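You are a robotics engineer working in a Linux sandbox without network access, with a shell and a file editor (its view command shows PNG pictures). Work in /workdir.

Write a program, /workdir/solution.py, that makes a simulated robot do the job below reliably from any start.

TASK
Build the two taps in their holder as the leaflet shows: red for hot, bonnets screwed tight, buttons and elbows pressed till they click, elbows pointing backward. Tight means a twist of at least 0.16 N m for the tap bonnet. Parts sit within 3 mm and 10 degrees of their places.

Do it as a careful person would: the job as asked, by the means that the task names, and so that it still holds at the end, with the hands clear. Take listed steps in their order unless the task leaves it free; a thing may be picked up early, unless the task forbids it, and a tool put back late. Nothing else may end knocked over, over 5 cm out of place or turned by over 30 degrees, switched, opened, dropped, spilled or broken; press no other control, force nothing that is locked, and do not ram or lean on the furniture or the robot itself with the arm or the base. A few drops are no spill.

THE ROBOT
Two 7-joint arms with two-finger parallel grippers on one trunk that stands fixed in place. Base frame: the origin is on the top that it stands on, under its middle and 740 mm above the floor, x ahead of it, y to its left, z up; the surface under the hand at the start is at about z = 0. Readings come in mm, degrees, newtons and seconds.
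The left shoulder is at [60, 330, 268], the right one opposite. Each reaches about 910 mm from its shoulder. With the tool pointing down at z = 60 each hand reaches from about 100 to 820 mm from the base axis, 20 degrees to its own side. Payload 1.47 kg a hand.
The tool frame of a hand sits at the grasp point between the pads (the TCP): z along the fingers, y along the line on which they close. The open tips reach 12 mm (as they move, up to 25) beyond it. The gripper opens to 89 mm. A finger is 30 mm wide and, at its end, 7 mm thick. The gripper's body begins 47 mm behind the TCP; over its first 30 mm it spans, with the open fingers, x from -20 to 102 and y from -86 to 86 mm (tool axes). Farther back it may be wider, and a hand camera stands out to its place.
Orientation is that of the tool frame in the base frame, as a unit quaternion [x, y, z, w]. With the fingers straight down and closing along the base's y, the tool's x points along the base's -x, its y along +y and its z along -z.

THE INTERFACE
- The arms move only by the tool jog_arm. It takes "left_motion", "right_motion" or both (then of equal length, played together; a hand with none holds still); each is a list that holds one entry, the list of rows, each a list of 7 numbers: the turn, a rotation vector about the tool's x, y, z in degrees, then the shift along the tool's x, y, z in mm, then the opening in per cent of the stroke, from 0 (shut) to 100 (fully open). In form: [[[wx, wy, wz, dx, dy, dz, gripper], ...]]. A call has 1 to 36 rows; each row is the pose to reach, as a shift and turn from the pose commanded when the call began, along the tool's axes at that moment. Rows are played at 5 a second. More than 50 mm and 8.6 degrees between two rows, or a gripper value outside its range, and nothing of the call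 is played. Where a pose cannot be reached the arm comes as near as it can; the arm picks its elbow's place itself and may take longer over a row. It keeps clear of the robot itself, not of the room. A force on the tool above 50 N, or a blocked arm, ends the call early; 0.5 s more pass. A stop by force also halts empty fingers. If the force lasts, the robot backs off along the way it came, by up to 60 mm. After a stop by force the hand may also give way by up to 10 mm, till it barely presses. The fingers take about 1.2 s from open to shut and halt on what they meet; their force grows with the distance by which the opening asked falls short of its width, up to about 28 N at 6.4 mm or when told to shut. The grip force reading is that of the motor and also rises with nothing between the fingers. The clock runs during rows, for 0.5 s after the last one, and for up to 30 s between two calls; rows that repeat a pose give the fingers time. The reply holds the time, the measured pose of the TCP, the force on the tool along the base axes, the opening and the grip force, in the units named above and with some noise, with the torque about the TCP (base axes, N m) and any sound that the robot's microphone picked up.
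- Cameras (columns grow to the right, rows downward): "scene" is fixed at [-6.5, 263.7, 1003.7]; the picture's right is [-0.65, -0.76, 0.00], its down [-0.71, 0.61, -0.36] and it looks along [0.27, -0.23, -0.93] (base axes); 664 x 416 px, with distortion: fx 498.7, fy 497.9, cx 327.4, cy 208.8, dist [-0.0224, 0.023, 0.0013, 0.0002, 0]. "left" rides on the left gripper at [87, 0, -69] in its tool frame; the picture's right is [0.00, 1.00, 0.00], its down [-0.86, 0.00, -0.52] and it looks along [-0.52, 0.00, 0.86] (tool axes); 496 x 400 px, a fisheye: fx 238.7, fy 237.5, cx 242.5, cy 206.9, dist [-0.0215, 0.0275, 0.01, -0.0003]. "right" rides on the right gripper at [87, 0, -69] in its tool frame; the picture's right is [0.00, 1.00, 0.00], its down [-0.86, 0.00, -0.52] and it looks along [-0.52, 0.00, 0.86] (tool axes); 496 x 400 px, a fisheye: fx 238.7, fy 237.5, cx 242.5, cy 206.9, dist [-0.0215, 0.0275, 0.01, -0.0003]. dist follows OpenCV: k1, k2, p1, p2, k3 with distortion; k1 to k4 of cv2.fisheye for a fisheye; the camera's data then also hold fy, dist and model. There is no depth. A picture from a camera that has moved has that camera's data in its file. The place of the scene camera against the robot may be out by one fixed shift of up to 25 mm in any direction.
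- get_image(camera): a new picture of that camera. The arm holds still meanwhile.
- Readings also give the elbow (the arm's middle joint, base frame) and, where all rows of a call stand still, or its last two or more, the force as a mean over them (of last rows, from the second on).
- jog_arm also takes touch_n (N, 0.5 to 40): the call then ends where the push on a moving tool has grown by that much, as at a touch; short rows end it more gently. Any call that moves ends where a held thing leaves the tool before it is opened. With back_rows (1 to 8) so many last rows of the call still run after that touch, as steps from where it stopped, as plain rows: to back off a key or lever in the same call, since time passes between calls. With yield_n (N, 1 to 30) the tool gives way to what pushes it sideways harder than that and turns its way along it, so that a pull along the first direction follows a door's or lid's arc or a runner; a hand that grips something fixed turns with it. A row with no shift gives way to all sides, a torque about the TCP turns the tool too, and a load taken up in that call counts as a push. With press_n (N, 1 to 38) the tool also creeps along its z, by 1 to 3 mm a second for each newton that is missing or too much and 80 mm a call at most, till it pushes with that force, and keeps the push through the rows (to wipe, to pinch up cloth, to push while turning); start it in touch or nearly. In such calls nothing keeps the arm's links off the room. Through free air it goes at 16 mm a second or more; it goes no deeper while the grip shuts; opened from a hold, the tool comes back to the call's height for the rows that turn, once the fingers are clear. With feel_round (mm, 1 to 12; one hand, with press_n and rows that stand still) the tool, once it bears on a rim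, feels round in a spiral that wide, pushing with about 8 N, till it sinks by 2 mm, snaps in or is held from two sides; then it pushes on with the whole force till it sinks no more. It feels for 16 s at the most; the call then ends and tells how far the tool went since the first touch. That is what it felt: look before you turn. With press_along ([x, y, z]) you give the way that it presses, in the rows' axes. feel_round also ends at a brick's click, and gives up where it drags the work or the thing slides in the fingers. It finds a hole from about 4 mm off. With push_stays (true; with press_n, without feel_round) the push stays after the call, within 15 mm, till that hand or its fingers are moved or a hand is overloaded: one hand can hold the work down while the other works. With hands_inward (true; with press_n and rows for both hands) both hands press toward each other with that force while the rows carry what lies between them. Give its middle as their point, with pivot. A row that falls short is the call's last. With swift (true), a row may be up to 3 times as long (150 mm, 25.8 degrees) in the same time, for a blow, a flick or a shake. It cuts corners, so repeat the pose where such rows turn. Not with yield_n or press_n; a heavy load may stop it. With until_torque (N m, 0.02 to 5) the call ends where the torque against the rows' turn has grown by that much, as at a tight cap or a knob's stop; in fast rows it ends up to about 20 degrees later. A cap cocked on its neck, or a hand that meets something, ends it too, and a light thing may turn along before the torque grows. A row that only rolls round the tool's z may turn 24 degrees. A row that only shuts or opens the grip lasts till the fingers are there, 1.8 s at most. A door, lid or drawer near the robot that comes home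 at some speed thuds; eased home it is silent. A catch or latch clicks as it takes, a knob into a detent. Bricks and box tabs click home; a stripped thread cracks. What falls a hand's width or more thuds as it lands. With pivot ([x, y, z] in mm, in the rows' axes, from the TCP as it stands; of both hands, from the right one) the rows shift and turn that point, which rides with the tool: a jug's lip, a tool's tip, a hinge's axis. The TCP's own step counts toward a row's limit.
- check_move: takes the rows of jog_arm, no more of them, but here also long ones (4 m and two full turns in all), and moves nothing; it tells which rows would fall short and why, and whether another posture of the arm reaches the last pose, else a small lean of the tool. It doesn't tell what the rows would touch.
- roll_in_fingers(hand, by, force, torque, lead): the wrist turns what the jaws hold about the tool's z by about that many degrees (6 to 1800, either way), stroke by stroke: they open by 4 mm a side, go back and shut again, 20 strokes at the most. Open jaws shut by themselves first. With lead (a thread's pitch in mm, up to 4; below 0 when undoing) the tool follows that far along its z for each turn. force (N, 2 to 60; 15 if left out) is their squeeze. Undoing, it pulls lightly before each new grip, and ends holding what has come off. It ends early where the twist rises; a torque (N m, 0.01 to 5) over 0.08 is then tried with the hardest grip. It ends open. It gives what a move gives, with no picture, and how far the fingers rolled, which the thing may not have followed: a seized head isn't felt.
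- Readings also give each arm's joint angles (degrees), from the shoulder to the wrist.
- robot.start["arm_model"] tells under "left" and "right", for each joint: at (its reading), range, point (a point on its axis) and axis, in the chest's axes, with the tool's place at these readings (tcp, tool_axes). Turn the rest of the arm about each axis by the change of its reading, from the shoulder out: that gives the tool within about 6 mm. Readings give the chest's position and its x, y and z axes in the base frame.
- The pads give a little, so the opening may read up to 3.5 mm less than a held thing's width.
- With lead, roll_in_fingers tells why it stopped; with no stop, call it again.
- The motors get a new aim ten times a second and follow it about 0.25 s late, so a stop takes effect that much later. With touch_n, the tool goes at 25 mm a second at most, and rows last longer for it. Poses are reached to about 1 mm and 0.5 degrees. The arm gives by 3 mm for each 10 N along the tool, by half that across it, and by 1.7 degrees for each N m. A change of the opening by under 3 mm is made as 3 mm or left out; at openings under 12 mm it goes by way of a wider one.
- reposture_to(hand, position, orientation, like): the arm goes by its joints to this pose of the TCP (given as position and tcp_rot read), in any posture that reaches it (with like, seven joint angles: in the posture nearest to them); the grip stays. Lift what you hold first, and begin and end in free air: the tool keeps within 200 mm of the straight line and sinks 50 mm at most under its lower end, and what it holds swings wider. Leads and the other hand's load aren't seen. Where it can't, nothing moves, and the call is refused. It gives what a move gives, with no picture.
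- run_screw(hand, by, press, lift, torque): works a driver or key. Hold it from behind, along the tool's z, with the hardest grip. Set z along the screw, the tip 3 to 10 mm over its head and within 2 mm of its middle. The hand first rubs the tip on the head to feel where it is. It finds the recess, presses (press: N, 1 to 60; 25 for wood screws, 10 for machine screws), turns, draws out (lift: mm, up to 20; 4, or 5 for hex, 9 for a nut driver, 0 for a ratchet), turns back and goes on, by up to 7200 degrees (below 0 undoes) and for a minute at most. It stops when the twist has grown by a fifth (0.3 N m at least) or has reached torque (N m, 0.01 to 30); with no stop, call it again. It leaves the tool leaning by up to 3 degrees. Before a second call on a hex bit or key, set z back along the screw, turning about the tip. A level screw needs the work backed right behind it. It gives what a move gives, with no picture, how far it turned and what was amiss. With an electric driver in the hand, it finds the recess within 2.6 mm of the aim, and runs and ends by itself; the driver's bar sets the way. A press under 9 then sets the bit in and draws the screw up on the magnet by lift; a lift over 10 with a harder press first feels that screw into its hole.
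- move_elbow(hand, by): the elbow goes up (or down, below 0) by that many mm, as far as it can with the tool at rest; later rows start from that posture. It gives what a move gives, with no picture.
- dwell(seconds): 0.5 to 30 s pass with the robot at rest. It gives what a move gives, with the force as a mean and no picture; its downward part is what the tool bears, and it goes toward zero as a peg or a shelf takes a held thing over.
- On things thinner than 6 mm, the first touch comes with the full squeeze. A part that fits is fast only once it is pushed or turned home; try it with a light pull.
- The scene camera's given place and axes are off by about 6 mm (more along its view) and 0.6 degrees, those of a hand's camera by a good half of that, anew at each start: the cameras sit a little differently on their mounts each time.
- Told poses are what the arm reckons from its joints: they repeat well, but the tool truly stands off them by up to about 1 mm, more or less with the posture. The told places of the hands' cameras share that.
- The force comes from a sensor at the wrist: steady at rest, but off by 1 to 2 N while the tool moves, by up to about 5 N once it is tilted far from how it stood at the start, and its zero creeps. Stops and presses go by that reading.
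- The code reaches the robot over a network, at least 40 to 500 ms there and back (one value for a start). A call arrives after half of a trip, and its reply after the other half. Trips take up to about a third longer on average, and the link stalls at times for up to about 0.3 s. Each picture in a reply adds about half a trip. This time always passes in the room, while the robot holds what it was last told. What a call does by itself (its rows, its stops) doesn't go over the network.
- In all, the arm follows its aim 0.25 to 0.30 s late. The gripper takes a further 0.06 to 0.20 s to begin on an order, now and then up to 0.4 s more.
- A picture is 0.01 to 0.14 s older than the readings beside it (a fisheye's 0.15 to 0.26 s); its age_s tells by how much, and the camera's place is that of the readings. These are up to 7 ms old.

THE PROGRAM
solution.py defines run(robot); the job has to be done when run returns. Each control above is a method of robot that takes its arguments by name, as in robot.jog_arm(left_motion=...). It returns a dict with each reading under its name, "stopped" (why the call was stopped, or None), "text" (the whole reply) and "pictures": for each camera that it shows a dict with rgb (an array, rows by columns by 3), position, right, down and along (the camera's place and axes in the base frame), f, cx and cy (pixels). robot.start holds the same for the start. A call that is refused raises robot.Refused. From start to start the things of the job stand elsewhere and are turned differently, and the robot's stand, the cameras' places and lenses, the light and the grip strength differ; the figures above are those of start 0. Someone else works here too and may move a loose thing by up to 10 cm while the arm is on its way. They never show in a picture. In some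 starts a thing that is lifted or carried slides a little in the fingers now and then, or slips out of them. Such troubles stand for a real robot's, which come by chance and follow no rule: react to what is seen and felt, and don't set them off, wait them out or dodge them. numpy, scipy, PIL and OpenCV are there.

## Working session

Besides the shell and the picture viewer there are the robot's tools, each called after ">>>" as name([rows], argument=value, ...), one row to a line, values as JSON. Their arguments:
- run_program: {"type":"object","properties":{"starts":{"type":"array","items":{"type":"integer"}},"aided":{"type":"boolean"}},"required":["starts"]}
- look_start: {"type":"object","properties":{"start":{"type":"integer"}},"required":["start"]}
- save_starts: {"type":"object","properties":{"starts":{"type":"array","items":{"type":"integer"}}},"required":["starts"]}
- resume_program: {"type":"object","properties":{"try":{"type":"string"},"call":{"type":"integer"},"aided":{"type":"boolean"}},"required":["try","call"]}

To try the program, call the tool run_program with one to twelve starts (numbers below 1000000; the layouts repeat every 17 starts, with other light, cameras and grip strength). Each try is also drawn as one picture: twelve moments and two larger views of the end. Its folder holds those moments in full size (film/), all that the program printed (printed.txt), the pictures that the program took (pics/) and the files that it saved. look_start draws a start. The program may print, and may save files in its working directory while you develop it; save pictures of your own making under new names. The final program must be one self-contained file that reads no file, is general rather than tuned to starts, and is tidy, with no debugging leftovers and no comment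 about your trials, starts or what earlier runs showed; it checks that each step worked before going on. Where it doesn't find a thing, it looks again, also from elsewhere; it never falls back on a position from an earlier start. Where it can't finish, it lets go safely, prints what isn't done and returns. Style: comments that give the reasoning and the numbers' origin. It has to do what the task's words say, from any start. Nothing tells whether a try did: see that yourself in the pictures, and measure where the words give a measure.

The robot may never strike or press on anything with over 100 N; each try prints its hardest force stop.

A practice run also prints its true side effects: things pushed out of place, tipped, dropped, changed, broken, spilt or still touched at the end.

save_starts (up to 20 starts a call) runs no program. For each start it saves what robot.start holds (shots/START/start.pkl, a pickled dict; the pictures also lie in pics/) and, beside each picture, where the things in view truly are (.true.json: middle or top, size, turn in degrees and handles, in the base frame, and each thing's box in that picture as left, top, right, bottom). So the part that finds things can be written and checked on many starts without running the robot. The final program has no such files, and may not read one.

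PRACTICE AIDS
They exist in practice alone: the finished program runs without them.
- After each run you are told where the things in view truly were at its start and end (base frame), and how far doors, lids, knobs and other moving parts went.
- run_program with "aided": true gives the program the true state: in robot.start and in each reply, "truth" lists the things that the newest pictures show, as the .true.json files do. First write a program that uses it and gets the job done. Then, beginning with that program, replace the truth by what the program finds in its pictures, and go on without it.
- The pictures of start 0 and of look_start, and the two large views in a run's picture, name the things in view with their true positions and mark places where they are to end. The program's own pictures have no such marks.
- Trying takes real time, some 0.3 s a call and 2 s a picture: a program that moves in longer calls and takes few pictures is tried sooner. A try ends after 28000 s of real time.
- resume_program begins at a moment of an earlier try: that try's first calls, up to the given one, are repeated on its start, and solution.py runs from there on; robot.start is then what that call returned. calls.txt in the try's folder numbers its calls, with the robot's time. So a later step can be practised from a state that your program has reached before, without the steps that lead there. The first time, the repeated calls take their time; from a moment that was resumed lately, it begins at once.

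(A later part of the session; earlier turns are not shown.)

```bash
cd /workdir && cat src/60_finding.py
```

```text
# ---------------------------------------------------------------- finding the parts

KINDS = {"orange": ["seal"], "brass": ["washer"], "red": ["plunger", "button", "elbow"],
         "blue": ["plunger", "button", "elbow"]}


class Part:
    """A part: its kind, its colour (white or steel if it has no strong one), its pose and how well that fits."""

    def __init__(self, kind, colour, T, score=0.0):
        self.kind, self.colour, self.T, self.score = kind, colour, T, score
        self.shape = SHAPES[kind]

    @property
    def middle(self):
        return placed(self.T, self.shape.middle)

    @property
    def cloud(self):
        return placed(self.T, self.shape.cloud)

    def edges(self, eye, among=()):
        """The edge points that show from an eye, among other parts: the outline by its colour, creases by their shading."""
        edges, outline, visible = (array[0] for array in self.shape.edges(eye[None]))
        for other in among:
            T = np.linalg.inv(other.T) @ self.T
            visible &= other.shape.misses(placed(T, eye[None]), placed(T, edges[None, :, 0] + edges[:, 2]))[1][0]
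        drops = outline[:, None, None] * np.array(DROPS.get(self.colour, (0, 0, 0)))
        return np.concatenate([edges, drops], 1)[visible]


def best_views(shots, point, radius, count=6):
    """The nearest pictures that show all round a point."""
    around = point + radius * np.array([X, -X, Y, -Y, 0.5 * Z, -0.3 * Z])
    shots = sorted(shots, key=lambda shot: np.linalg.norm(shot.eye - point))
    return [shot for shot in shots[:3 * count] if unit(shot.eye - point)[2] > 0.55 and shot.sees(around).all()][:count]


def edge_field(shot, colour, window, zoom):
    """Where a part of the colour may have an edge in a window of a picture, with zoom pixels to the millimetre."""
    if colour in HUES:
        # The colour's strength is scaled to run from 0 to 1; blurred as it is, its edge then has a slope of a quarter.
        strength = np.maximum(cv2.GaussianBlur(shot.rgb[window] / shot.cast, (0, 0), 0.8) @ np.float32(DROPS[colour]), 0)
        most, tint = (cv2.dilate(image, np.ones((7, 7))) for image in (strength, shot.tints([colour], window)))
        return -4 * np.dstack(np.gradient(strength)[::-1]) * (tint / (most + 3))[..., None]
    # White and steel may be lighter or darker than what is behind them, so only an edge's direction counts.
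    texture = shot.texture(1.0 if colour == "steel" else 0.6, window)
    field = texture[..., :2] / (texture[..., 2:] + 8 * shot.grain)
    # Wire glints in spots, which tells a coil from the straight edge of something else.
    return field * np.minimum(shot.spots(1.5 * zoom, window) / 1.5, 1)[..., None] if colour == "steel" else field


def match(kind, colour, poses, views, within, step):
    """Of the poses, each shifted on the level by up to within, the one whose edges the pictures bear out best."""
    shape, steps = SHAPES[kind], np.arange(-within, within + 0.01, step)
    offsets = np.array([(x, y, 0) for x in steps for y in steps if np.hypot(x, y) < within + step])
    scores, counts = np.zeros((len(poses), len(offsets))), np.zeros(len(poses))
    middle = placed(poses, shape.middle[None]).mean((0, 1))
    for shot in views:
        edges, outline, visible = shape.edges(placed(np.linalg.inv(poses), shot.eye[None])[:, 0])
        shows = outline if colour in HUES else visible
        which = np.nonzero(shows)[0]
        uv, _, normal = shot.trace(carried(poses[which], edges[shows]))
        pixels = uv[:, None] + (shot.project(middle + offsets) - shot.project(middle))
        low, high = (np.clip(bound, 0, shot.rgb.shape[1::-1]).astype(int) for bound in (uv.min(0) - 30, uv.max(0) + 30))
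        field = edge_field(shot, colour, np.s_[low[1]:high[1], low[0]:high[0]], shot.scale[0] / np.linalg.norm(middle - shot.eye))
        if colour not in HUES:
            normal = np.c_[normal[:, 0] ** 2 - normal[:, 1] ** 2, 2 * normal[:, 0] * normal[:, 1]]
        fits = np.einsum("ijk,ik->ij", shot.sample(pixels - low, field), normal.astype(np.float32))
        scores += np.add.reduceat(fits, np.searchsorted(which, np.arange(len(poses))))
        counts += shows.sum(1)
    # An edge that is not there counts against the pose, so that a larger shape does not win by its size.
    gain = scores - (0.05 if shape.coils else 0.3) * counts[:, None]
    best, offset = np.unravel_index(gain.argmax(), gain.shape)
    return Part(kind, colour, shifted(poses[best], offsets[offset]), scores[best, offset] / counts[best]), gain.max() / len(views)


def recognise(kinds, colour, place, floors, shots, within=6.0):
    """The part, in one of its resting poses near a place, that fits the pictures best; None if they do not show it."""
    fits = []
    for kind in kinds:
        shape = SHAPES[kind]
        views = best_views(shots, place * (1, 1, 0) + (floors[0] + shape.middle[2]) * Z, shape.radius + 5)
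        poses = np.array([pose(turn(Z, yaw), (*place[:2], floor)) @ rest for floor in floors for rest in shape.rests
                          for yaw in ([0] if shape.round and abs(rest[2, 2]) > 0.99 else range(0, 360, 15))])
        if views:
            fits.append(match(kind, colour, poses, views, within, 1.2))
    return max(fits, key=lambda fit: fit[1])[0] if fits else None


def block_at(chamber, shots):
    """The whole block, given one of its chambers."""
    views = best_views(shots, chamber.middle, 60, 4) or best_views(shots, chamber.middle, 20, 4)
    part = chamber
    for yaws, within in ((range(0, 360, 6), 1.2), (np.arange(-4, 4.1), 2.4)):
        yaws = heading(part.T[:3, 0]) + np.array(yaws)
        poses = np.array([pose(turn(Z, yaw), chamber.T[:3, 3]) @ pose(p=y * Y) for yaw in yaws for y in TAPS])
        halves = [match("block", "white", half, views, within, 1.2) for half in np.array_split(poses, 4)]
        part = max(halves, key=lambda fit: fit[1])[0]
    return part


def refine(part, shots, tilt=0.0, rise=0.0, among=()):
    """Fits a part's pose closely, by the edges that other parts do not hide.

    tilt (degrees) and rise (mm) say how freely it may leave the pose it has.
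    """
    middle, start = part.middle, part.T
    if part.shape.coils:
        # Thin wire has no edges to speak of, so the search is repeated in finer steps.
        yaws = [0] if abs(start[2, 2]) > 0.99 else range(-12, 13, 3)
        poses = np.array([pose(turn(Z, yaw), middle) @ shifted(start, -middle) for yaw in yaws])
        return match(part.kind, part.colour, poses, best_views(shots, middle, 10) or shots, 1.5, 0.3)[0]

    def place(x, shot):
        return pose(turn(x[3:], 1), middle + x[:3]) @ shifted(start, -middle)

    x, agree = adjust(place, lambda eye: part.edges(eye, among), np.array([5, 5, rise, tilt, tilt, 15]) + 0.001, shots, (3, 2, 2))
    return Part(part.kind, part.colour, place(x, None), agree)


def settle(part, shots):
    """A loose part's pose, closely. It lies as it would on a level unless it plainly leans on an edge."""
    free = part
    for _ in range(2):
        free = refine(free, shots, tilt=10, rise=3)
    leaning = np.linalg.norm(rotvec(free.T[:3, :3] @ part.T[:3, :3].T)[:2]) > 8
    level = refine(part, shots, rise=0.5)
    return free if leaning and free.score > level.score + 0.05 else level


def plan_views(shots, low, high, levels):
    """Maps of the bench at some heights, 2 mm to a cell: each strong colour, how spotted it is and how dark."""
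    axes = [np.arange(a, b, 2.0) for a, b in zip(low, high)]
    grid = np.stack(np.meshgrid(*axes, [0], indexing="ij"), -1)[:, :, 0]
    total = np.zeros((len(levels), *grid.shape[:2], 7), np.float32)
    for shot in shots:
        window = tuple(slice(*np.searchsorted(axis, middle + np.array([-1.2, 1.2]) * shot.eye[2]))
                       for axis, middle in zip(axes, shot.eye))
        if grid[window].size:
            light = shot.light()
            images = shot.tints(HUES), np.dstack([shot.spots(3 * shot.scale[0] / shot.eye[2]),
                                                  np.percentile(light[:220], 75) - light, np.ones_like(light)])
            for level, z in zip(total, levels):
                points = grid[window] + z * Z
                uv, weight = shot.project(points), shot.sees(points) * np.clip(unit(shot.eye - points)[..., 2] - 0.6, 0, 1)
                level[window] += weight[..., None] * np.dstack([shot.sample(uv, image) for image in images])
    maps = np.moveaxis(total[..., :-1] / (total[..., -1:] + 0.03), -1, 0)
    return grid, dict(zip((*HUES, "spots", "dark"), maps), seen=total[0, ..., -1])


def board_in(shots, grid, dark):
    """The parts board, a dark rectangle of 220 by 190 mm, or None."""
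    # What a disc of 70 mm cannot enter is a part at the board's edge.
    inner = ndimage.distance_transform_edt(ndimage.binary_fill_holes(dark)) > 17
    labels, count = ndimage.label(inner)
    for label in range(1, count + 1):
        middle, size, angle = cv2.minAreaRect(grid[labels == label][:, :2].astype(np.float32))
        if abs(min(size) + 70 - 190) < 15 and abs(max(size) + 70 - 220) < 15:
            first = pose(turn(Z, angle + 90 * (size[1] > size[0])), (*middle, 0))
            corners = np.array([(110, 95, BOARD), (-110, 95, BOARD), (-110, -95, BOARD), (110, -95, BOARD)])
            edges = np.concatenate([line(a, b, np.cross(unit(b - a), Z), -BRIGHT, 20) for a, b in zip(corners, np.roll(corners, -1, 0))])

            def place(x, shot):
                return first @ pose(turn(Z, x[2]), (*x[:2], 0))

            return place(adjust(place, lambda eye: edges, (5, 5, 3), best_views(shots, first[:3, 3], 20), (4, 2))[0], None)
    return None


class Bench:
    """What is known to stand where."""

    def __init__(self, arms):
        # The mast between the arms with its foot and bracket, and the arms' feet with their flanges and plugs.
        self.fixed = [tube(30, 600, 600, 1.5), tube(50, 48, 48, 1.5), box((-110, -35, 103), (67, 35, 103), 1.5)]
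        self.fixed += [cloud + arm.foot for arm in arms for cloud in (
            tube(65, 22, 22, 1.5), tube(50, 200, 200, 1.5), box((-100, -40, 70), (-45, 40, 70), 1.5))]
        self.holder = self.board = None
        self.missed = None   # where a part was last known to be
        self.clutter, self.rails = [], []
        self.loose, self.fitted = [], []
        self.specks = []   # small grey things: pegs on the board, or springs that were not seen well enough

    def room(self, without=None):
        clouds = self.fixed + self.clutter + self.rails
        clouds += [part.cloud for part in self.loose + self.fitted if part is not without]
        clouds += [tube(3, 10, 10, 1) + speck.T[:3, 3] for speck in self.specks if speck is not without]
        if self.holder is not None:
            # The plate, the tabs by which it is screwed down, and the sockets.
            clouds += [placed(self.holder, cloud) for cloud in (
                box((-49, -84, PLATE), (67, 84, PLATE), 1), box((-12, -104, PLATE), (12, 104, PLATE), 1),
                *(tube(14, SOCKET_TOP, SOCKET_TOP, 1, (0, y)) for y in TAPS))]
        if self.board is not None:
            clouds.append(placed(self.board, box((-110, -95, BOARD), (110, 95, BOARD), 1)))
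        return Room(clouds)

    def floors(self, point, margin=12):
        """The heights on which something at a point may stand."""
        heights = [0.0]
        for T, middle, half, top in ((self.board, (0, 0), (110, 95), BOARD), (self.holder, (9, 0), (58, 84), PLATE)):
            if T is not None:
                inside = (half - np.abs(placed(np.linalg.inv(T), point)[:2] - middle)).min()
                heights = [top] if inside > margin else heights + [top] * int(inside > -margin)
        return heights

    def clearings(self, room):
        """Places on the bare bench near the holder with 50 mm free all round, the roomiest first."""
        free = ndimage.distance_transform_edt(room.grown[1] == 0)
        places = np.array([(x, self.holder[1, 3] + y, 0) for x in range(160, 481, 20) for y in range(-400, 401, 20)])
        width = free.take(room.cells(places)).clip(None, 130) - np.linalg.norm(places - self.holder[:3, 3], axis=1) / 20
        found = []
        for place in places[np.argsort(-width)]:
            if free.take(room.cells(place)) > 50 and all(np.linalg.norm(place - other) > 90 for other in found):
                found.append(place)
        return found

    def candidates(self, kind, colour):
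        """The loose parts that may be the one wanted, the likeliest first."""
        parts = [part for part in self.loose if part.kind == kind and (part.colour == colour or part.colour not in SIDES)]
        specks = [speck for speck in self.specks if speck.kind == kind and speck.score > 0]
        return [part for group in (parts, specks) for part in sorted(group, key=lambda part: -part.score)]

    def forget(self, part):
        self.loose, self.specks = ([other for other in group if other is not part] for group in (self.loose, self.specks))

    def chart(self, shots):
        """Takes stock of the whole bench. The parts lie within 490 mm to either side of the holder."""
        points = clutter_in(shots)
        leaflet, on_it = leaflet_in(points)
        points = points[~on_it]
        # The pictures end about 630 mm ahead; cartons may stand there.
        self.clutter = [leaflet, filled(points[points[:, 2] > LOOSE_TOP]), box((630, -700, 100), (750, 900, 100), 2)]
        self.scan(shots, np.array([300, self.holder[1, 3], 0]), np.array([340, 490]), close=False)
        # Low edges that belong to no part are clutter too.
        parts = spatial.KDTree(np.concatenate([part.cloud[:, :2] for part in self.loose] + [np.zeros((1, 2))]))
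        self.clutter.append(filled(points[parts.query(points[:, :2])[0] > 16]))
        things = spatial.KDTree(np.concatenate(self.clutter)[:, :2])
        self.specks = [speck for speck in self.specks if things.query(speck.middle[:2])[0] > 10]

    def scan(self, shots, middle, half, close):
        """Looks for loose parts within half (x and y) of a point; what it finds replaces what was known there."""
        grid, maps = plan_views(shots, middle[:2] - half, middle[:2] + half, (7, 20, 56))
        local = placed(np.linalg.inv(self.holder), grid)
        local[..., 1] = np.abs(local[..., 1])
        if self.board is None:
            self.board = board_in(shots, grid, (maps["dark"][0] > 0.4) & (np.abs(local[..., :2] - (9, 0)) > (64, 90)).any(-1))
        # Nothing is looked for at the rim of what was seen, nor behind the robot.
        seen = maps["seen"] > (0.5 if close else 0.2)
        inner = ndimage.binary_erosion(seen, iterations=8) & (grid[..., 0] > -10)
        taken = ~seen | (np.linalg.norm(local[..., :2] - (0, SPACING), axis=-1) < 16)

        def cells(points):
            return tuple(np.rint((points[..., :2] - grid[0, 0, :2]) / 2).astype(int).clip(0, np.array(taken.shape) - 1).T)

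        def take(cloud, margin):
            free = np.ones_like(taken)
            free[cells(cloud)] = False
            taken[ndimage.distance_transform_edt(free) <= margin / 2] = True

        def peaks(level, least):
            spots = maps["spots"][level]
            top = (spots == ndimage.maximum_filter(spots, 7)) & (spots > least) & inner & ~taken
            return grid[top][np.argsort(-spots[top])]

        take(np.concatenate(self.fixed + self.clutter + [part.cloud for part in self.fitted]), 3)
        label = (np.abs(local[..., :2] - (-34, SPACING)) < (14, 31)).all(-1)
        found = []
        for colour, kinds in KINDS.items():
            labels, count = ndimage.label((maps[colour][:2].max(0) > 0.5) & ~taken & ~(label & (colour in SIDES)))
            for patch in (labels == k + 1 for k in range(count)):
                # The smallest part, a washer on its edge, covers 90 square mm; an elbow, blurred by its height, 1300.
                if 12 < patch.sum() < 400 and inner[patch].any():
                    place = grid[patch].mean(0)
                    part = recognise(kinds, colour, place, self.floors(place) + [RAIL] * (colour == "brass"), shots)
                    if part is not None and part.score > 0.35:
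                        found.append(part)
        if self.board is not None and not self.rails:
            self.rails = [placed(pose(self.board[:3, :3], part.middle * (1, 1, 0)), box((-14, -4, RAIL), (14, 4, RAIL), 1))
                          for part in found if part.kind == "washer" and part.T[2, 3] > PLATE + 1]
        for cloud in [part.cloud for part in found] + self.rails:
            take(cloud, 5)
        # The labels' letters, the screws in the tabs and the corners of plate and board make spots too.
        taken |= label | (np.linalg.norm(local[..., :2] - (0, 97), axis=-1) < 14)
        take(placed(self.holder, np.array([(x, y, 0) for x in (-49, 67) for y in (-84, 84)])), 6)
        if self.board is not None:
            take(placed(self.board, np.array([(x, y, 0) for x in (-110, 110) for y in (-95, 95)])), 6)
        if not self.fitted:
            chambers = [recognise(["chamber"], "white", place, self.floors(place), shots, 12) for place in peaks(2, 2.5)[:25]]
            chambers = sorted((part for part in chambers if part is not None and part.score > 0.45), key=lambda part: -part.score)
            blocks = [block_at(chamber, shots) for chamber in chambers[:2]]
            if blocks and max(block.score for block in blocks) > 0.35:
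                found.append(max(blocks, key=lambda block: block.score))
                take(found[-1].cloud, 8)
        for place in peaks(1, 2.5):
            if not taken[cells(place)]:
                part = recognise(["bonnet"], "white", place, self.floors(place), shots, 12)
                if part is not None and part.score > 0.5 and not taken[cells(part.middle)]:
                    found.append(part)
                    take(part.cloud, 6)
        specks = []
        for place in peaks(0, 1.8):
            part = None if taken[cells(place)] else recognise(["spring"], "steel", place, self.floors(place), shots, 3.6)
            if part is not None and part.score > 0.3:
                found.append(part)
                take(part.cloud, 4)
            elif part is not None:
                # From afar a spring on the grey bench is no more than a speck; on the dark board it stands out.
                likely = not close and max(self.floors(place, 0)) == 0
                specks.append(Part("spring", "steel", pose(p=place + max(self.floors(place, 0)) * Z),
                                   likely * (part.score + 0.1 * maps["spots"][0][cells(place)])))

        def unseen(parts):
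            return [part for part in parts if not inner[cells(part.middle)]
                    and all(np.linalg.norm((part.middle - new.middle)[:2]) > 15 for new in found)]

        self.loose, self.specks = unseen(self.loose) + found, unseen(self.specks) + specks
```

```bash
cd /workdir && cat src/65_grasp.py src/70_survey.py
```

```text
# ---------------------------------------------------------------- choosing a grip

# The stretch of its axis on which the pads take a part, and its width there. The block goes by its web.
GRIPS = {"block": (26, 42, 8), "seal": (0.5, 11.5, 18), "plunger": (8, 45, 6), "spring": (0, 14, 13), "washer": (0, 5, 18),
         "bonnet": (2, 22, 34.5), "button": (0.5, 13.5, 24), "elbow": (0.5, 13, 21)}
# Heights of a part's lower end over the holder's foot: where it enters or is entered, where it comes to rest
# by its weight, and the highest at which it is guided well enough to be let go.
SEATS = {"block": (26, 10, 12), "seal": (66, 38, 63), "plunger": (66, 50, 58), "spring": (96, 55, 84),
         "washer": (96, 69.5, 84), "bonnet": (77, 64, 66.5), "button": (96, 89, 91), "elbow": (60, 51.5, 56)}
STANDOFF = 30.0   # the open fingers come and go along their own direction for this far


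class Grip:
    """A way to hold a part: its pose in the tool frame, its width there and the opening that the fingers need round it."""

    def __init__(self, part, held, width, spare, worth):
        self.part, self.held, self.worth = part, held, worth
        self.width, self.open = width, width + spare

    @property
    def pick(self):
        return self.tool_for(self.part.T)

    def tool_for(self, T):
        """Where the tool stands when the part has the pose, or the poses, T."""
        return T @ np.linalg.inv(self.held)


def standing_off(T):
    return T @ pose(p=-STANDOFF * Z)


def leaning(T):
    return np.degrees(np.arccos(np.clip(-T[..., 2, 2], -1, 1)))


def pad_spots(width):
    """Places on the pads, and a little beyond their edges, where the middle of a grip may lie."""
    return np.array([(x, 0, reach(width) - z) for x in np.arange(-18, 18.1, 1) for z in np.arange(-6, 15.1, 0.5)])


def finger_headrooms(fingers, R, origin, spots, room):
    """Headrooms of the fingers with the origin on each spot. Raising the hand only adds to them, so few need looking up."""
    level, shifts = unit(np.cross(R[:, 1], Z)), -spots @ R.T
    used, which = np.unique(np.rint(shifts @ level), return_inverse=True)
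    return room.headrooms(fingers @ R.T + origin + used[:, None, None] * level)[which] + shifts[:, 2:]


def finger_room(fingers, R, origin, spots, room):
    """From 0 to 2, how much room the fingers have beside and under them; far below 0 where it is too little."""
    rooms = finger_headrooms(fingers, R, origin, spots, room)
    margin = room.widest(rooms, 1.2)
    return np.where(margin >= 2, np.minimum(margin, 8) / 8 + np.minimum(rooms[:, 1], 3) / 3, -np.inf)


def grips(part, seat, room, leans, spare):
    """Ways to hold a part that leave the fingers room both where it lies and at its seat.

    The fingers close square to the part's axis, from any side and with any lean. A lying part is
    taken by a corner of the pads and goes in with the hand leaning the other way. With no seat,
    the part is only to be moved on the bench.
    """
    low, high, width = GRIPS[part.kind]
    _, rest, highest = SEATS[part.kind]
    tip, middle, grid = reach(width), (low + high) / 2 * Z, pad_spots(width)
    fingers, shut = finger_points(width, width + spare), finger_points(width)
    stretch = np.arange(low + 0.125, high, 0.25) - middle[2]
    yaws = (90, -90) if part.kind == "block" else heading(part.T[2, :3]) + np.arange(0, 360, 15)
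    found = []
    for lean in leans:
        axes = [R for R in (tool_axes(yaw, lean) for yaw in yaws)
                if leaning(part.T[:3, :3] @ R) < 62 and abs(part.T[2, :3] @ R[:, 1]) < 0.2]
        if not axes:
            continue
        on_pad = grid[:, None] + stretch[:, None] * axes[0][2]
        overlap = 0.25 * ((np.abs(on_pad[..., 0]) < PAD - 0.5) & (on_pad[..., 2] < tip)).sum(1)
        hold = 3 * np.minimum(overlap / min(high - low - 1, 14), 1) ** 0.5 - np.abs(grid[:, 0]) / 30
        # How low the part gets at its seat before the fingers meet something, from the best side.
        lowest = rest if seat is None else np.min([
            0.5 - finger_headrooms(shut, seat[:3, :3] @ tool_axes(yaw, lean), seat[:3, 3] + middle, grid, room)[:, 0]
            for yaw in range(0, 360, 45)], 0)
        hold -= 0.7 * np.clip((lowest - rest) / (highest - rest), 0, 1) ** 6
        good = (overlap >= min(3.9, 0.55 * (high - low))) & (lowest <= highest)
        spots, hold = grid[good], hold[good]
        for R in axes if good.any() else ():
            # Nothing of the part that is wider than the grip may be in the fingers' way.
            wide = (part.shape.cloud - middle) @ R
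            wide = wide[(np.abs(wide[:, 1]) > width / 2 + 1) & (np.abs(wide[:, 1]) < width / 2 + spare / 2 + 15)]
            wide = np.unique(np.rint(wide * (1, 0, 1)), axis=0) + spots[:, None]
            blocked = ((np.abs(wide[..., 0]) < PAD + 2) & (wide[..., 2] < tip + 2)).any(1)
            worth = hold + finger_room(fingers, part.T[:3, :3] @ R, placed(part.T, middle), spots, room) - 9 * blocked
            if worth.max() > 0:
                slant = (leaning(part.T[:3, :3] @ R) if seat is None else abs(lean)) / 90
                found.append(Grip(part, pose(R.T, spots[worth.argmax()] - middle @ R), width, spare, worth.max() - slant - slant ** 2))
    return found


def outer_grips(part, room, spare):
    """More ways to hold a part just to move it: by its outermost points, wherever those face each other."""
    found = []
    for yaw in heading(part.T[:3, 2]) + np.arange(0, 360, 15):
        closing = tool_axes(yaw)[:, 1]
        along = part.cloud @ closing
        width, sides = np.ptp(along), [part.cloud[np.abs(along - end) < 1.2] for end in (along.min(), along.max())]
        middle = (sides[0].mean(0) + sides[1].mean(0)) / 2
        # The pads' friction is 0.4; the line from contact to contact stays well within that.
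        if width > 60 or unit(sides[1].mean(0) - middle) @ closing < 0.97:
            continue
        spots, fingers = pad_spots(width), finger_points(width, width + spare)
        for lean in range(-20, 61, 10):
            R = tool_axes(yaw, lean)
            on_pad = [(side[::len(side) // 40 + 1] - middle) @ R + spots[:, None] for side in sides]
            share = np.min([((np.abs(side[..., 0]) < PAD - 1) & (side[..., 2] < reach(width) - 1)).mean(1) for side in on_pad], 0)
            worth = np.where(share > 0.35, 2.5 * share ** 0.5 + finger_room(fingers, R, middle, spots, room), 0)
            if worth.max() > 0:
                tool = pose(R, middle - R @ spots[worth.argmax()])
                found.append(Grip(part, np.linalg.inv(tool) @ part.T, width, spare, worth.max() - abs(lean) / 90 - (lean / 90) ** 2))
    return found


def merits(arm, poses, width, room):
    """For tool poses: a merit for the hand's room and the arm's posture that is above 0 where they will do, and the posture."""
    margin = room.elbowroom(placed(poses, hand_points(width)), 4)
    q, merit = np.zeros((len(poses), 7)), np.full(len(poses), -np.inf)
    fits = margin >= 3
    if fits.any():
        q[fits], merit[fits] = arm.postures(poses[fits], room)
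        # The hand also has to get there from above.
        merit[fits] = np.minimum(merit[fits], arm.postures(pose(p=70 * Z) @ poses[fits], room)[1])
    return np.where(merit > 0, merit + np.minimum(margin, 25) / 25, -np.inf), q


def release_heights(grip, seats, room):
    """For each way of turning the part on its seat, the lowest that it gets before the fingers meet something."""
    tools = grip.tool_for(seats)
    fingers = np.r_[finger_points(grip.width, grip.open), finger_points(grip.open) - STANDOFF / 2 * Z]
    return np.maximum(SEATS[grip.part.kind][1], 0.5 - room.headroom(placed(tools, fingers), 1))


def best_seating(arm, grip, seat, room, q_from):
    """The best turn of the held part on its seat, as (worth, the part's pose when it is let go); None if there is none."""
    kind = grip.part.kind
    _, rest, highest = SEATS[kind]
    spins = np.array([0] if kind == "block" else range(-180, 180, 15))
    seats = np.array([seat @ pose(turn(Z, spin)) for spin in spins])
    heights = release_heights(grip, seats, room)
    seats[:, 2, 3] += heights
    seats, spins, heights = (array[heights <= highest] for array in (seats, spins, heights))
    if not len(seats):
        return None
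    merit, q = merits(arm, grip.tool_for(seats), grip.open, room)
    # An elbow that is set on askew has to be turned afterwards.
    worth = merit - (heights - rest) / (highest - rest) - np.abs(q[:, 6] - q_from[6]) / 400 - (kind == "elbow") * (spins != 0) * 0.7
    return (worth.max(), seats[worth.argmax()]) if np.isfinite(worth.max()) else None


def picks(part, seat, arms, bench, like=None):
    """Lists of ways to pick a part up, as (worth, arm, grip, posture), the best first.

    A grip straight along the part's axis is the surest, so those come first; last come ways in which the
    fingers open less. With like, the hand's turn stays near that one.
    """
    room, whole, ways_up = bench.room(without=part), bench.room(), [part]
    if part.kind in ("seal", "spring", "washer") and part.T[2, 2] < 0.7:
        # Their two ends are alike.
        ways_up.append(Part(part.kind, part.colour, part.T @ pose(UPSIDE_DOWN, part.shape.height * Z), part.score))
    leans = range(-150, 151, 10) if seat is None else range(-90, 91, 10)
    for leans, spare in (((0,), 14), (leans, 14), (leans, 8)):
        ways, choices = [grip for way_up in ways_up for grip in grips(way_up, seat, room, leans, spare)], []
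        if seat is None and len(leans) > 1:
            ways += outer_grips(part, room, spare)
        for width in {round(grip.open) for grip in ways}:
            alike = [grip for grip in ways if round(grip.open) == width]
            poses = np.array([grip.pick for grip in alike])
            clear = whole.elbowroom(placed(standing_off(poses), np.r_[finger_points(width), hand_points(width)]), 2) >= 1
            for arm in arms:
                merit, q = merits(arm, poses, width, room)
                merit -= np.linalg.norm(poses[:, :2, 3] - arm.foot[:2], axis=1) / 1000 + 0.5 * (spare < 10)
                if like is not None:
                    merit -= np.linalg.norm(rotvec(like.T @ poses[:, :3, :3]), axis=1) / 200
                choices += [(grip.worth + merit[k], arm, grip, q[k]) for k, grip in enumerate(alike) if clear[k] and np.isfinite(merit[k])]
        yield sorted(choices, key=lambda choice: -choice[0])


class Plan:
    """Which arm takes a part, how, and to which pose on the bench if it cannot go straight to its seat."""

    def __init__(self, worth=-np.inf, arm=None, grip=None, stop=None):
        self.worth, self.arm, self.grip, self.stop = worth, arm, grip, stop


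def direct(part, seat, arms, bench, like=None):
    """The best way to take a part straight to its seat. An easy one is worth about 8, a bare one 3."""
    room, best = bench.room(without=part), Plan()
    for choices, enough in zip(picks(part, seat, arms, bench, like), (6.5, 4.5, 0)):
        tried = set()
        for worth, arm, grip, q in choices:
            # For a round part the seat looks the same from each side, so one grip of each lean tells for all.
            sort = arm.side, round(grip.held[0, 2], 1), 0 if part.shape.round else round(grip.held[1, 0], 1)
            if sort not in tried and worth + 2 > best.worth:
                tried.add(sort)
                seating = best_seating(arm, grip, seat, room, q)
                if seating and worth + seating[0] > best.worth:
                    best = Plan(worth + seating[0], arm, grip)
        if best.worth > enough:
            break
    return best


def relay(part, seat, arms, bench, like=None):
    """The best way to move a part to a clearing, turned so that it can be taken to its seat from there."""
    room, best = bench.room(without=part), Plan()
    choices = sorted(itertools.chain(*picks(part, None, arms, bench, like)), key=lambda choice: -choice[0])[:30]
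    to_origin = pose(p=-np.r_[part.middle[:2], part.cloud[:, 2].min()])
    for place in bench.clearings(room)[:4] if choices else ():
        for yaw in range(0, 360, 45):
            shift = pose(turn(Z, yaw), place) @ to_origin
            poses = shift @ np.array([grip.pick for _, _, grip, _ in choices])
            merit = {arm: merits(arm, poses, 40, room)[0] for arm in {arm for _, arm, _, _ in choices}}
            first, arm, grip = max(((worth + merit[arm][k] - abs(wrap(yaw)) / 400, arm, grip)
                                    for k, (worth, arm, grip, _) in enumerate(choices)), key=lambda choice: choice[0])
            if first > best.worth:
                second = direct(Part(part.kind, part.colour, shift @ part.T), seat, arms, bench).worth
                # The worse of the two moves counts most.
                worth = 0.8 * min(first, second) + 0.2 * max(first, second)
                if worth > best.worth:
                    best = Plan(worth, arm, grip, shift @ grip.part.T)
        if best.worth > 5.5:
            break
    return best


def plan(part, seat, arms, bench, like=None):
    """The straight way, unless it is poor and a stop on the way is plainly better."""
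    best = direct(part, seat, arms, bench, like)
    if best.worth < 4.5:
        other = relay(part, seat, arms, bench, like)
        best = other if other.worth > best.worth + 1 else best
    return best


# ---------------------------------------------------------------- looking round

def pictures_from(arm, poses, room, count=None):
    """Pictures from those of the poses that the arm can reach, up to a count."""
    shots, arm.opening = [], 0.0
    for T in poses:
        if len(shots) != count and arm.postures(T[None], room)[1][0] > 0:
            arm.travel(T, room)
            shots.append(arm.look())
    return shots


def sweep(arm, room, wanted, turned=0):
    """Pictures from two arcs round the arm's foot, 210 mm up, where their y is wanted."""
    stations = [(bearing + turned, 390, 210, 90) for bearing in range(-52, 53, 13)]
    stations += [(bearing + turned, 270, 210, 270) for bearing in range(91, -72, -18)]
    return pictures_from(arm, [T for T in (arm.station(*station) for station in stations) if wanted(T[1, 3])], room)


def survey(arms, bench):
    """Finds the holder, learns on it how the cameras are mounted, and takes stock of the bench."""
    for arm in arms:
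        arm.opening = 0.0
        arm.reposture(arm.rest, arm.rest_q)
        arm.parked = True
    room, shots, seen = bench.room(), [], []
    for turned in (0, 7):
        if not seen:
            shots += [shot for arm in arms for shot in sweep(arm, room, lambda y: abs(y) < 400, turned)]
            seen = [T for T in map(holder_in, shots) if T is not None]
    if not seen:
        raise Trouble("the holder was not found")
    holder = min(seen, key=lambda T: sum(np.linalg.norm(T[:3, 3] - other[:3, 3]) for other in seen))
    middle = placed(holder, np.array([-17, 0, 15.0]))
    for arm in arms[::-1]:
        # Views from all round and with some lean tell the mount from the holder's place; the last are spares.
        views = [(35, 0, 8), (35, 0, 30), (110, 20, 25), (110, 0, 8), (180, -20, 10), (180, 0, 30), (250, 0, 8), (325, 20, 25),
                 (325, 0, 8), (285, 0, 25), (250, 20, 25), (215, 0, 15), (145, 0, 25), (70, -15, 10), (70, 15, 25)]
        poses = [view_of(middle, heading(middle - arm.foot) + arm.sign * twist, lean, 175, off) for twist, lean, off in views]
        try:
            calibrate(arm, pictures_from(arm, poses, room, 9))
        except Trouble:
            calibrate(arm, pictures_from(arm, [shifted(T, 25 * Z) for T in poses[::-1]], room))
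        shots += sweep(arm, room, lambda y: abs(y) >= 400 and abs(y - holder[1, 3]) < 600)
        mine = [shot for shot in shots if shot.side == arm.side]
        arm.cast = np.median([shot.cast for shot in mine], 0)
        for shot in mine:
            shot.mount(arm.mount)
            shot.cast = arm.cast
    bench.holder = between(arms[0].holder, arms[1].holder, 0.5)
    bench.chart(shots)


def look_round(arm, bench, point, distance, count, R):
    """Pictures of a point from above and from round about, with the hand turned as nearly like R as may be."""
    room, shots, arm.opening = bench.room(), [], 0.0
    hand = np.r_[finger_points(0), hand_points(0)]
    facing = heading(R[:, 1]) - 90
    for slant, bearing in ((22, 90), (0, 0), (22, -90), (27, 180), (25, 135), (25, -135), (24, 0), (24, 45), (24, -45)):
        way = turn(Z, facing + bearing) @ turn(Y, slant) @ Z
        if len(shots) == count or room.headroom(point + np.arange(60, distance, 5)[:, None] * way, 5) < 0:
            continue
        options = [(yaw, lean, far) for yaw in range(-180, 180, 20) for lean in (0, -20, 20) for far in (0, 40, 90)]
        poses = np.array([pose(tool_axes(facing + yaw, lean), point + (distance + far) * way) @ pose(p=-CAMERA)
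                          for yaw, lean, far in options])
        # The point has to lie well inside the picture, and short of the fingers.
        sight, cloud = -way @ poses[:, :3, :3], placed(poses, hand)
        good = (np.abs(np.degrees(np.arctan2(-sight[:, 0], sight[:, 2])) - 13) < 16) & (np.abs(sight[:, 1]) < 0.6)
        good &= (room.headroom(cloud, 14) > 10) & (cloud[..., 2].min(1) > LOOSE_TOP)
        if good.any():
            poses, cost = poses[good], (np.abs(options) / (60, 25, 35)).sum(1)[good]
            merit = arm.postures(poses, room)[1]
            if merit.max() > 0:
                arm.travel(poses[np.where(merit > 0, merit - cost, -np.inf).argmax()], room)
                shots.append(arm.look())
    return shots


def nearest_arm(arms, point):
    return min(arms, key=lambda arm: np.linalg.norm(point - arm.foot))


def inspect(arm, bench, part, R):
    """The part as close pictures show it, or None if it is not there; what lies round it is taken down anew."""
    shots = look_round(arm, bench, part.middle, 190 if part.kind == "block" else 160, 4, R)
    bench.forget(part)
    if len(shots) < 2:
        return None
    before = bench.loose
    bench.scan(shots, part.middle, np.full(2, 130 if part.kind == "block" else 90), close=True)
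    for seen in bench.candidates(part.kind, part.colour):
        if np.linalg.norm(seen.middle - part.middle) < 25 and seen in bench.loose and seen not in before:
            bench.forget(seen)
            bench.loose.append(settle(seen, shots))
            return bench.loose[-1]
    return None


def search(arms, bench, point):
    """Looks round a point from higher up; with no point, over the whole bench."""
    if point is None:
        room, y = bench.room(), bench.holder[1, 3]
        shots = [shot for arm in arms for shot in sweep(arm, room, lambda there: abs(there - y) < 650, 5)]
        bench.scan(shots, np.array([300, y, 0]), np.array([340, 600]), close=False)
    else:
        arm, point = nearest_arm(arms, point), point * (1, 1, 0)
        R, shots = tool_axes(heading(point - arm.foot) + 90 * arm.sign), []
        for axes in (R, turn(Z, 180 * arm.sign) @ R):
            shots += look_round(arm, bench, point, 260, 3, axes)
        bench.scan(shots, point, np.full(2, 200), close=False)


def find(kind, colour, seat, arms, bench):
    """A loose part of a kind as the arm that is to take it has just seen it, and the plan for it."""
    for wider in ("near", "everywhere", None):
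        for _ in range(8):
            parts = bench.candidates(kind, colour)
            if not parts:
                break
            part, looked = parts[0], []
            best = plan(part, seat, arms, bench)
            arm = best.arm or nearest_arm(arms, part.middle)
            # Each arm reckons places a little differently, so the one that takes the part has to have seen it.
            while part is not None and arm not in looked:
                R = best.grip.pick[:3, :3] if best.arm else tool_axes(heading(part.middle - arm.foot) + 90 * arm.sign)
                bench.missed, part = part.middle, inspect(arm, bench, part, R)
                looked.append(arm)
                if part is not None:
                    best = plan(part, seat, arms, bench, R)
                    arm = best.arm or arm
            if part is not None:
                if best.arm is None:
                    raise Trouble(f"no way was found to take the {kind} to its place")
                return part, best
        if wider == "everywhere" or wider and bench.missed is not None:
            search(arms, bench, bench.missed if wider == "near" else None)
    raise Trouble(f"no {kind} was found")
```

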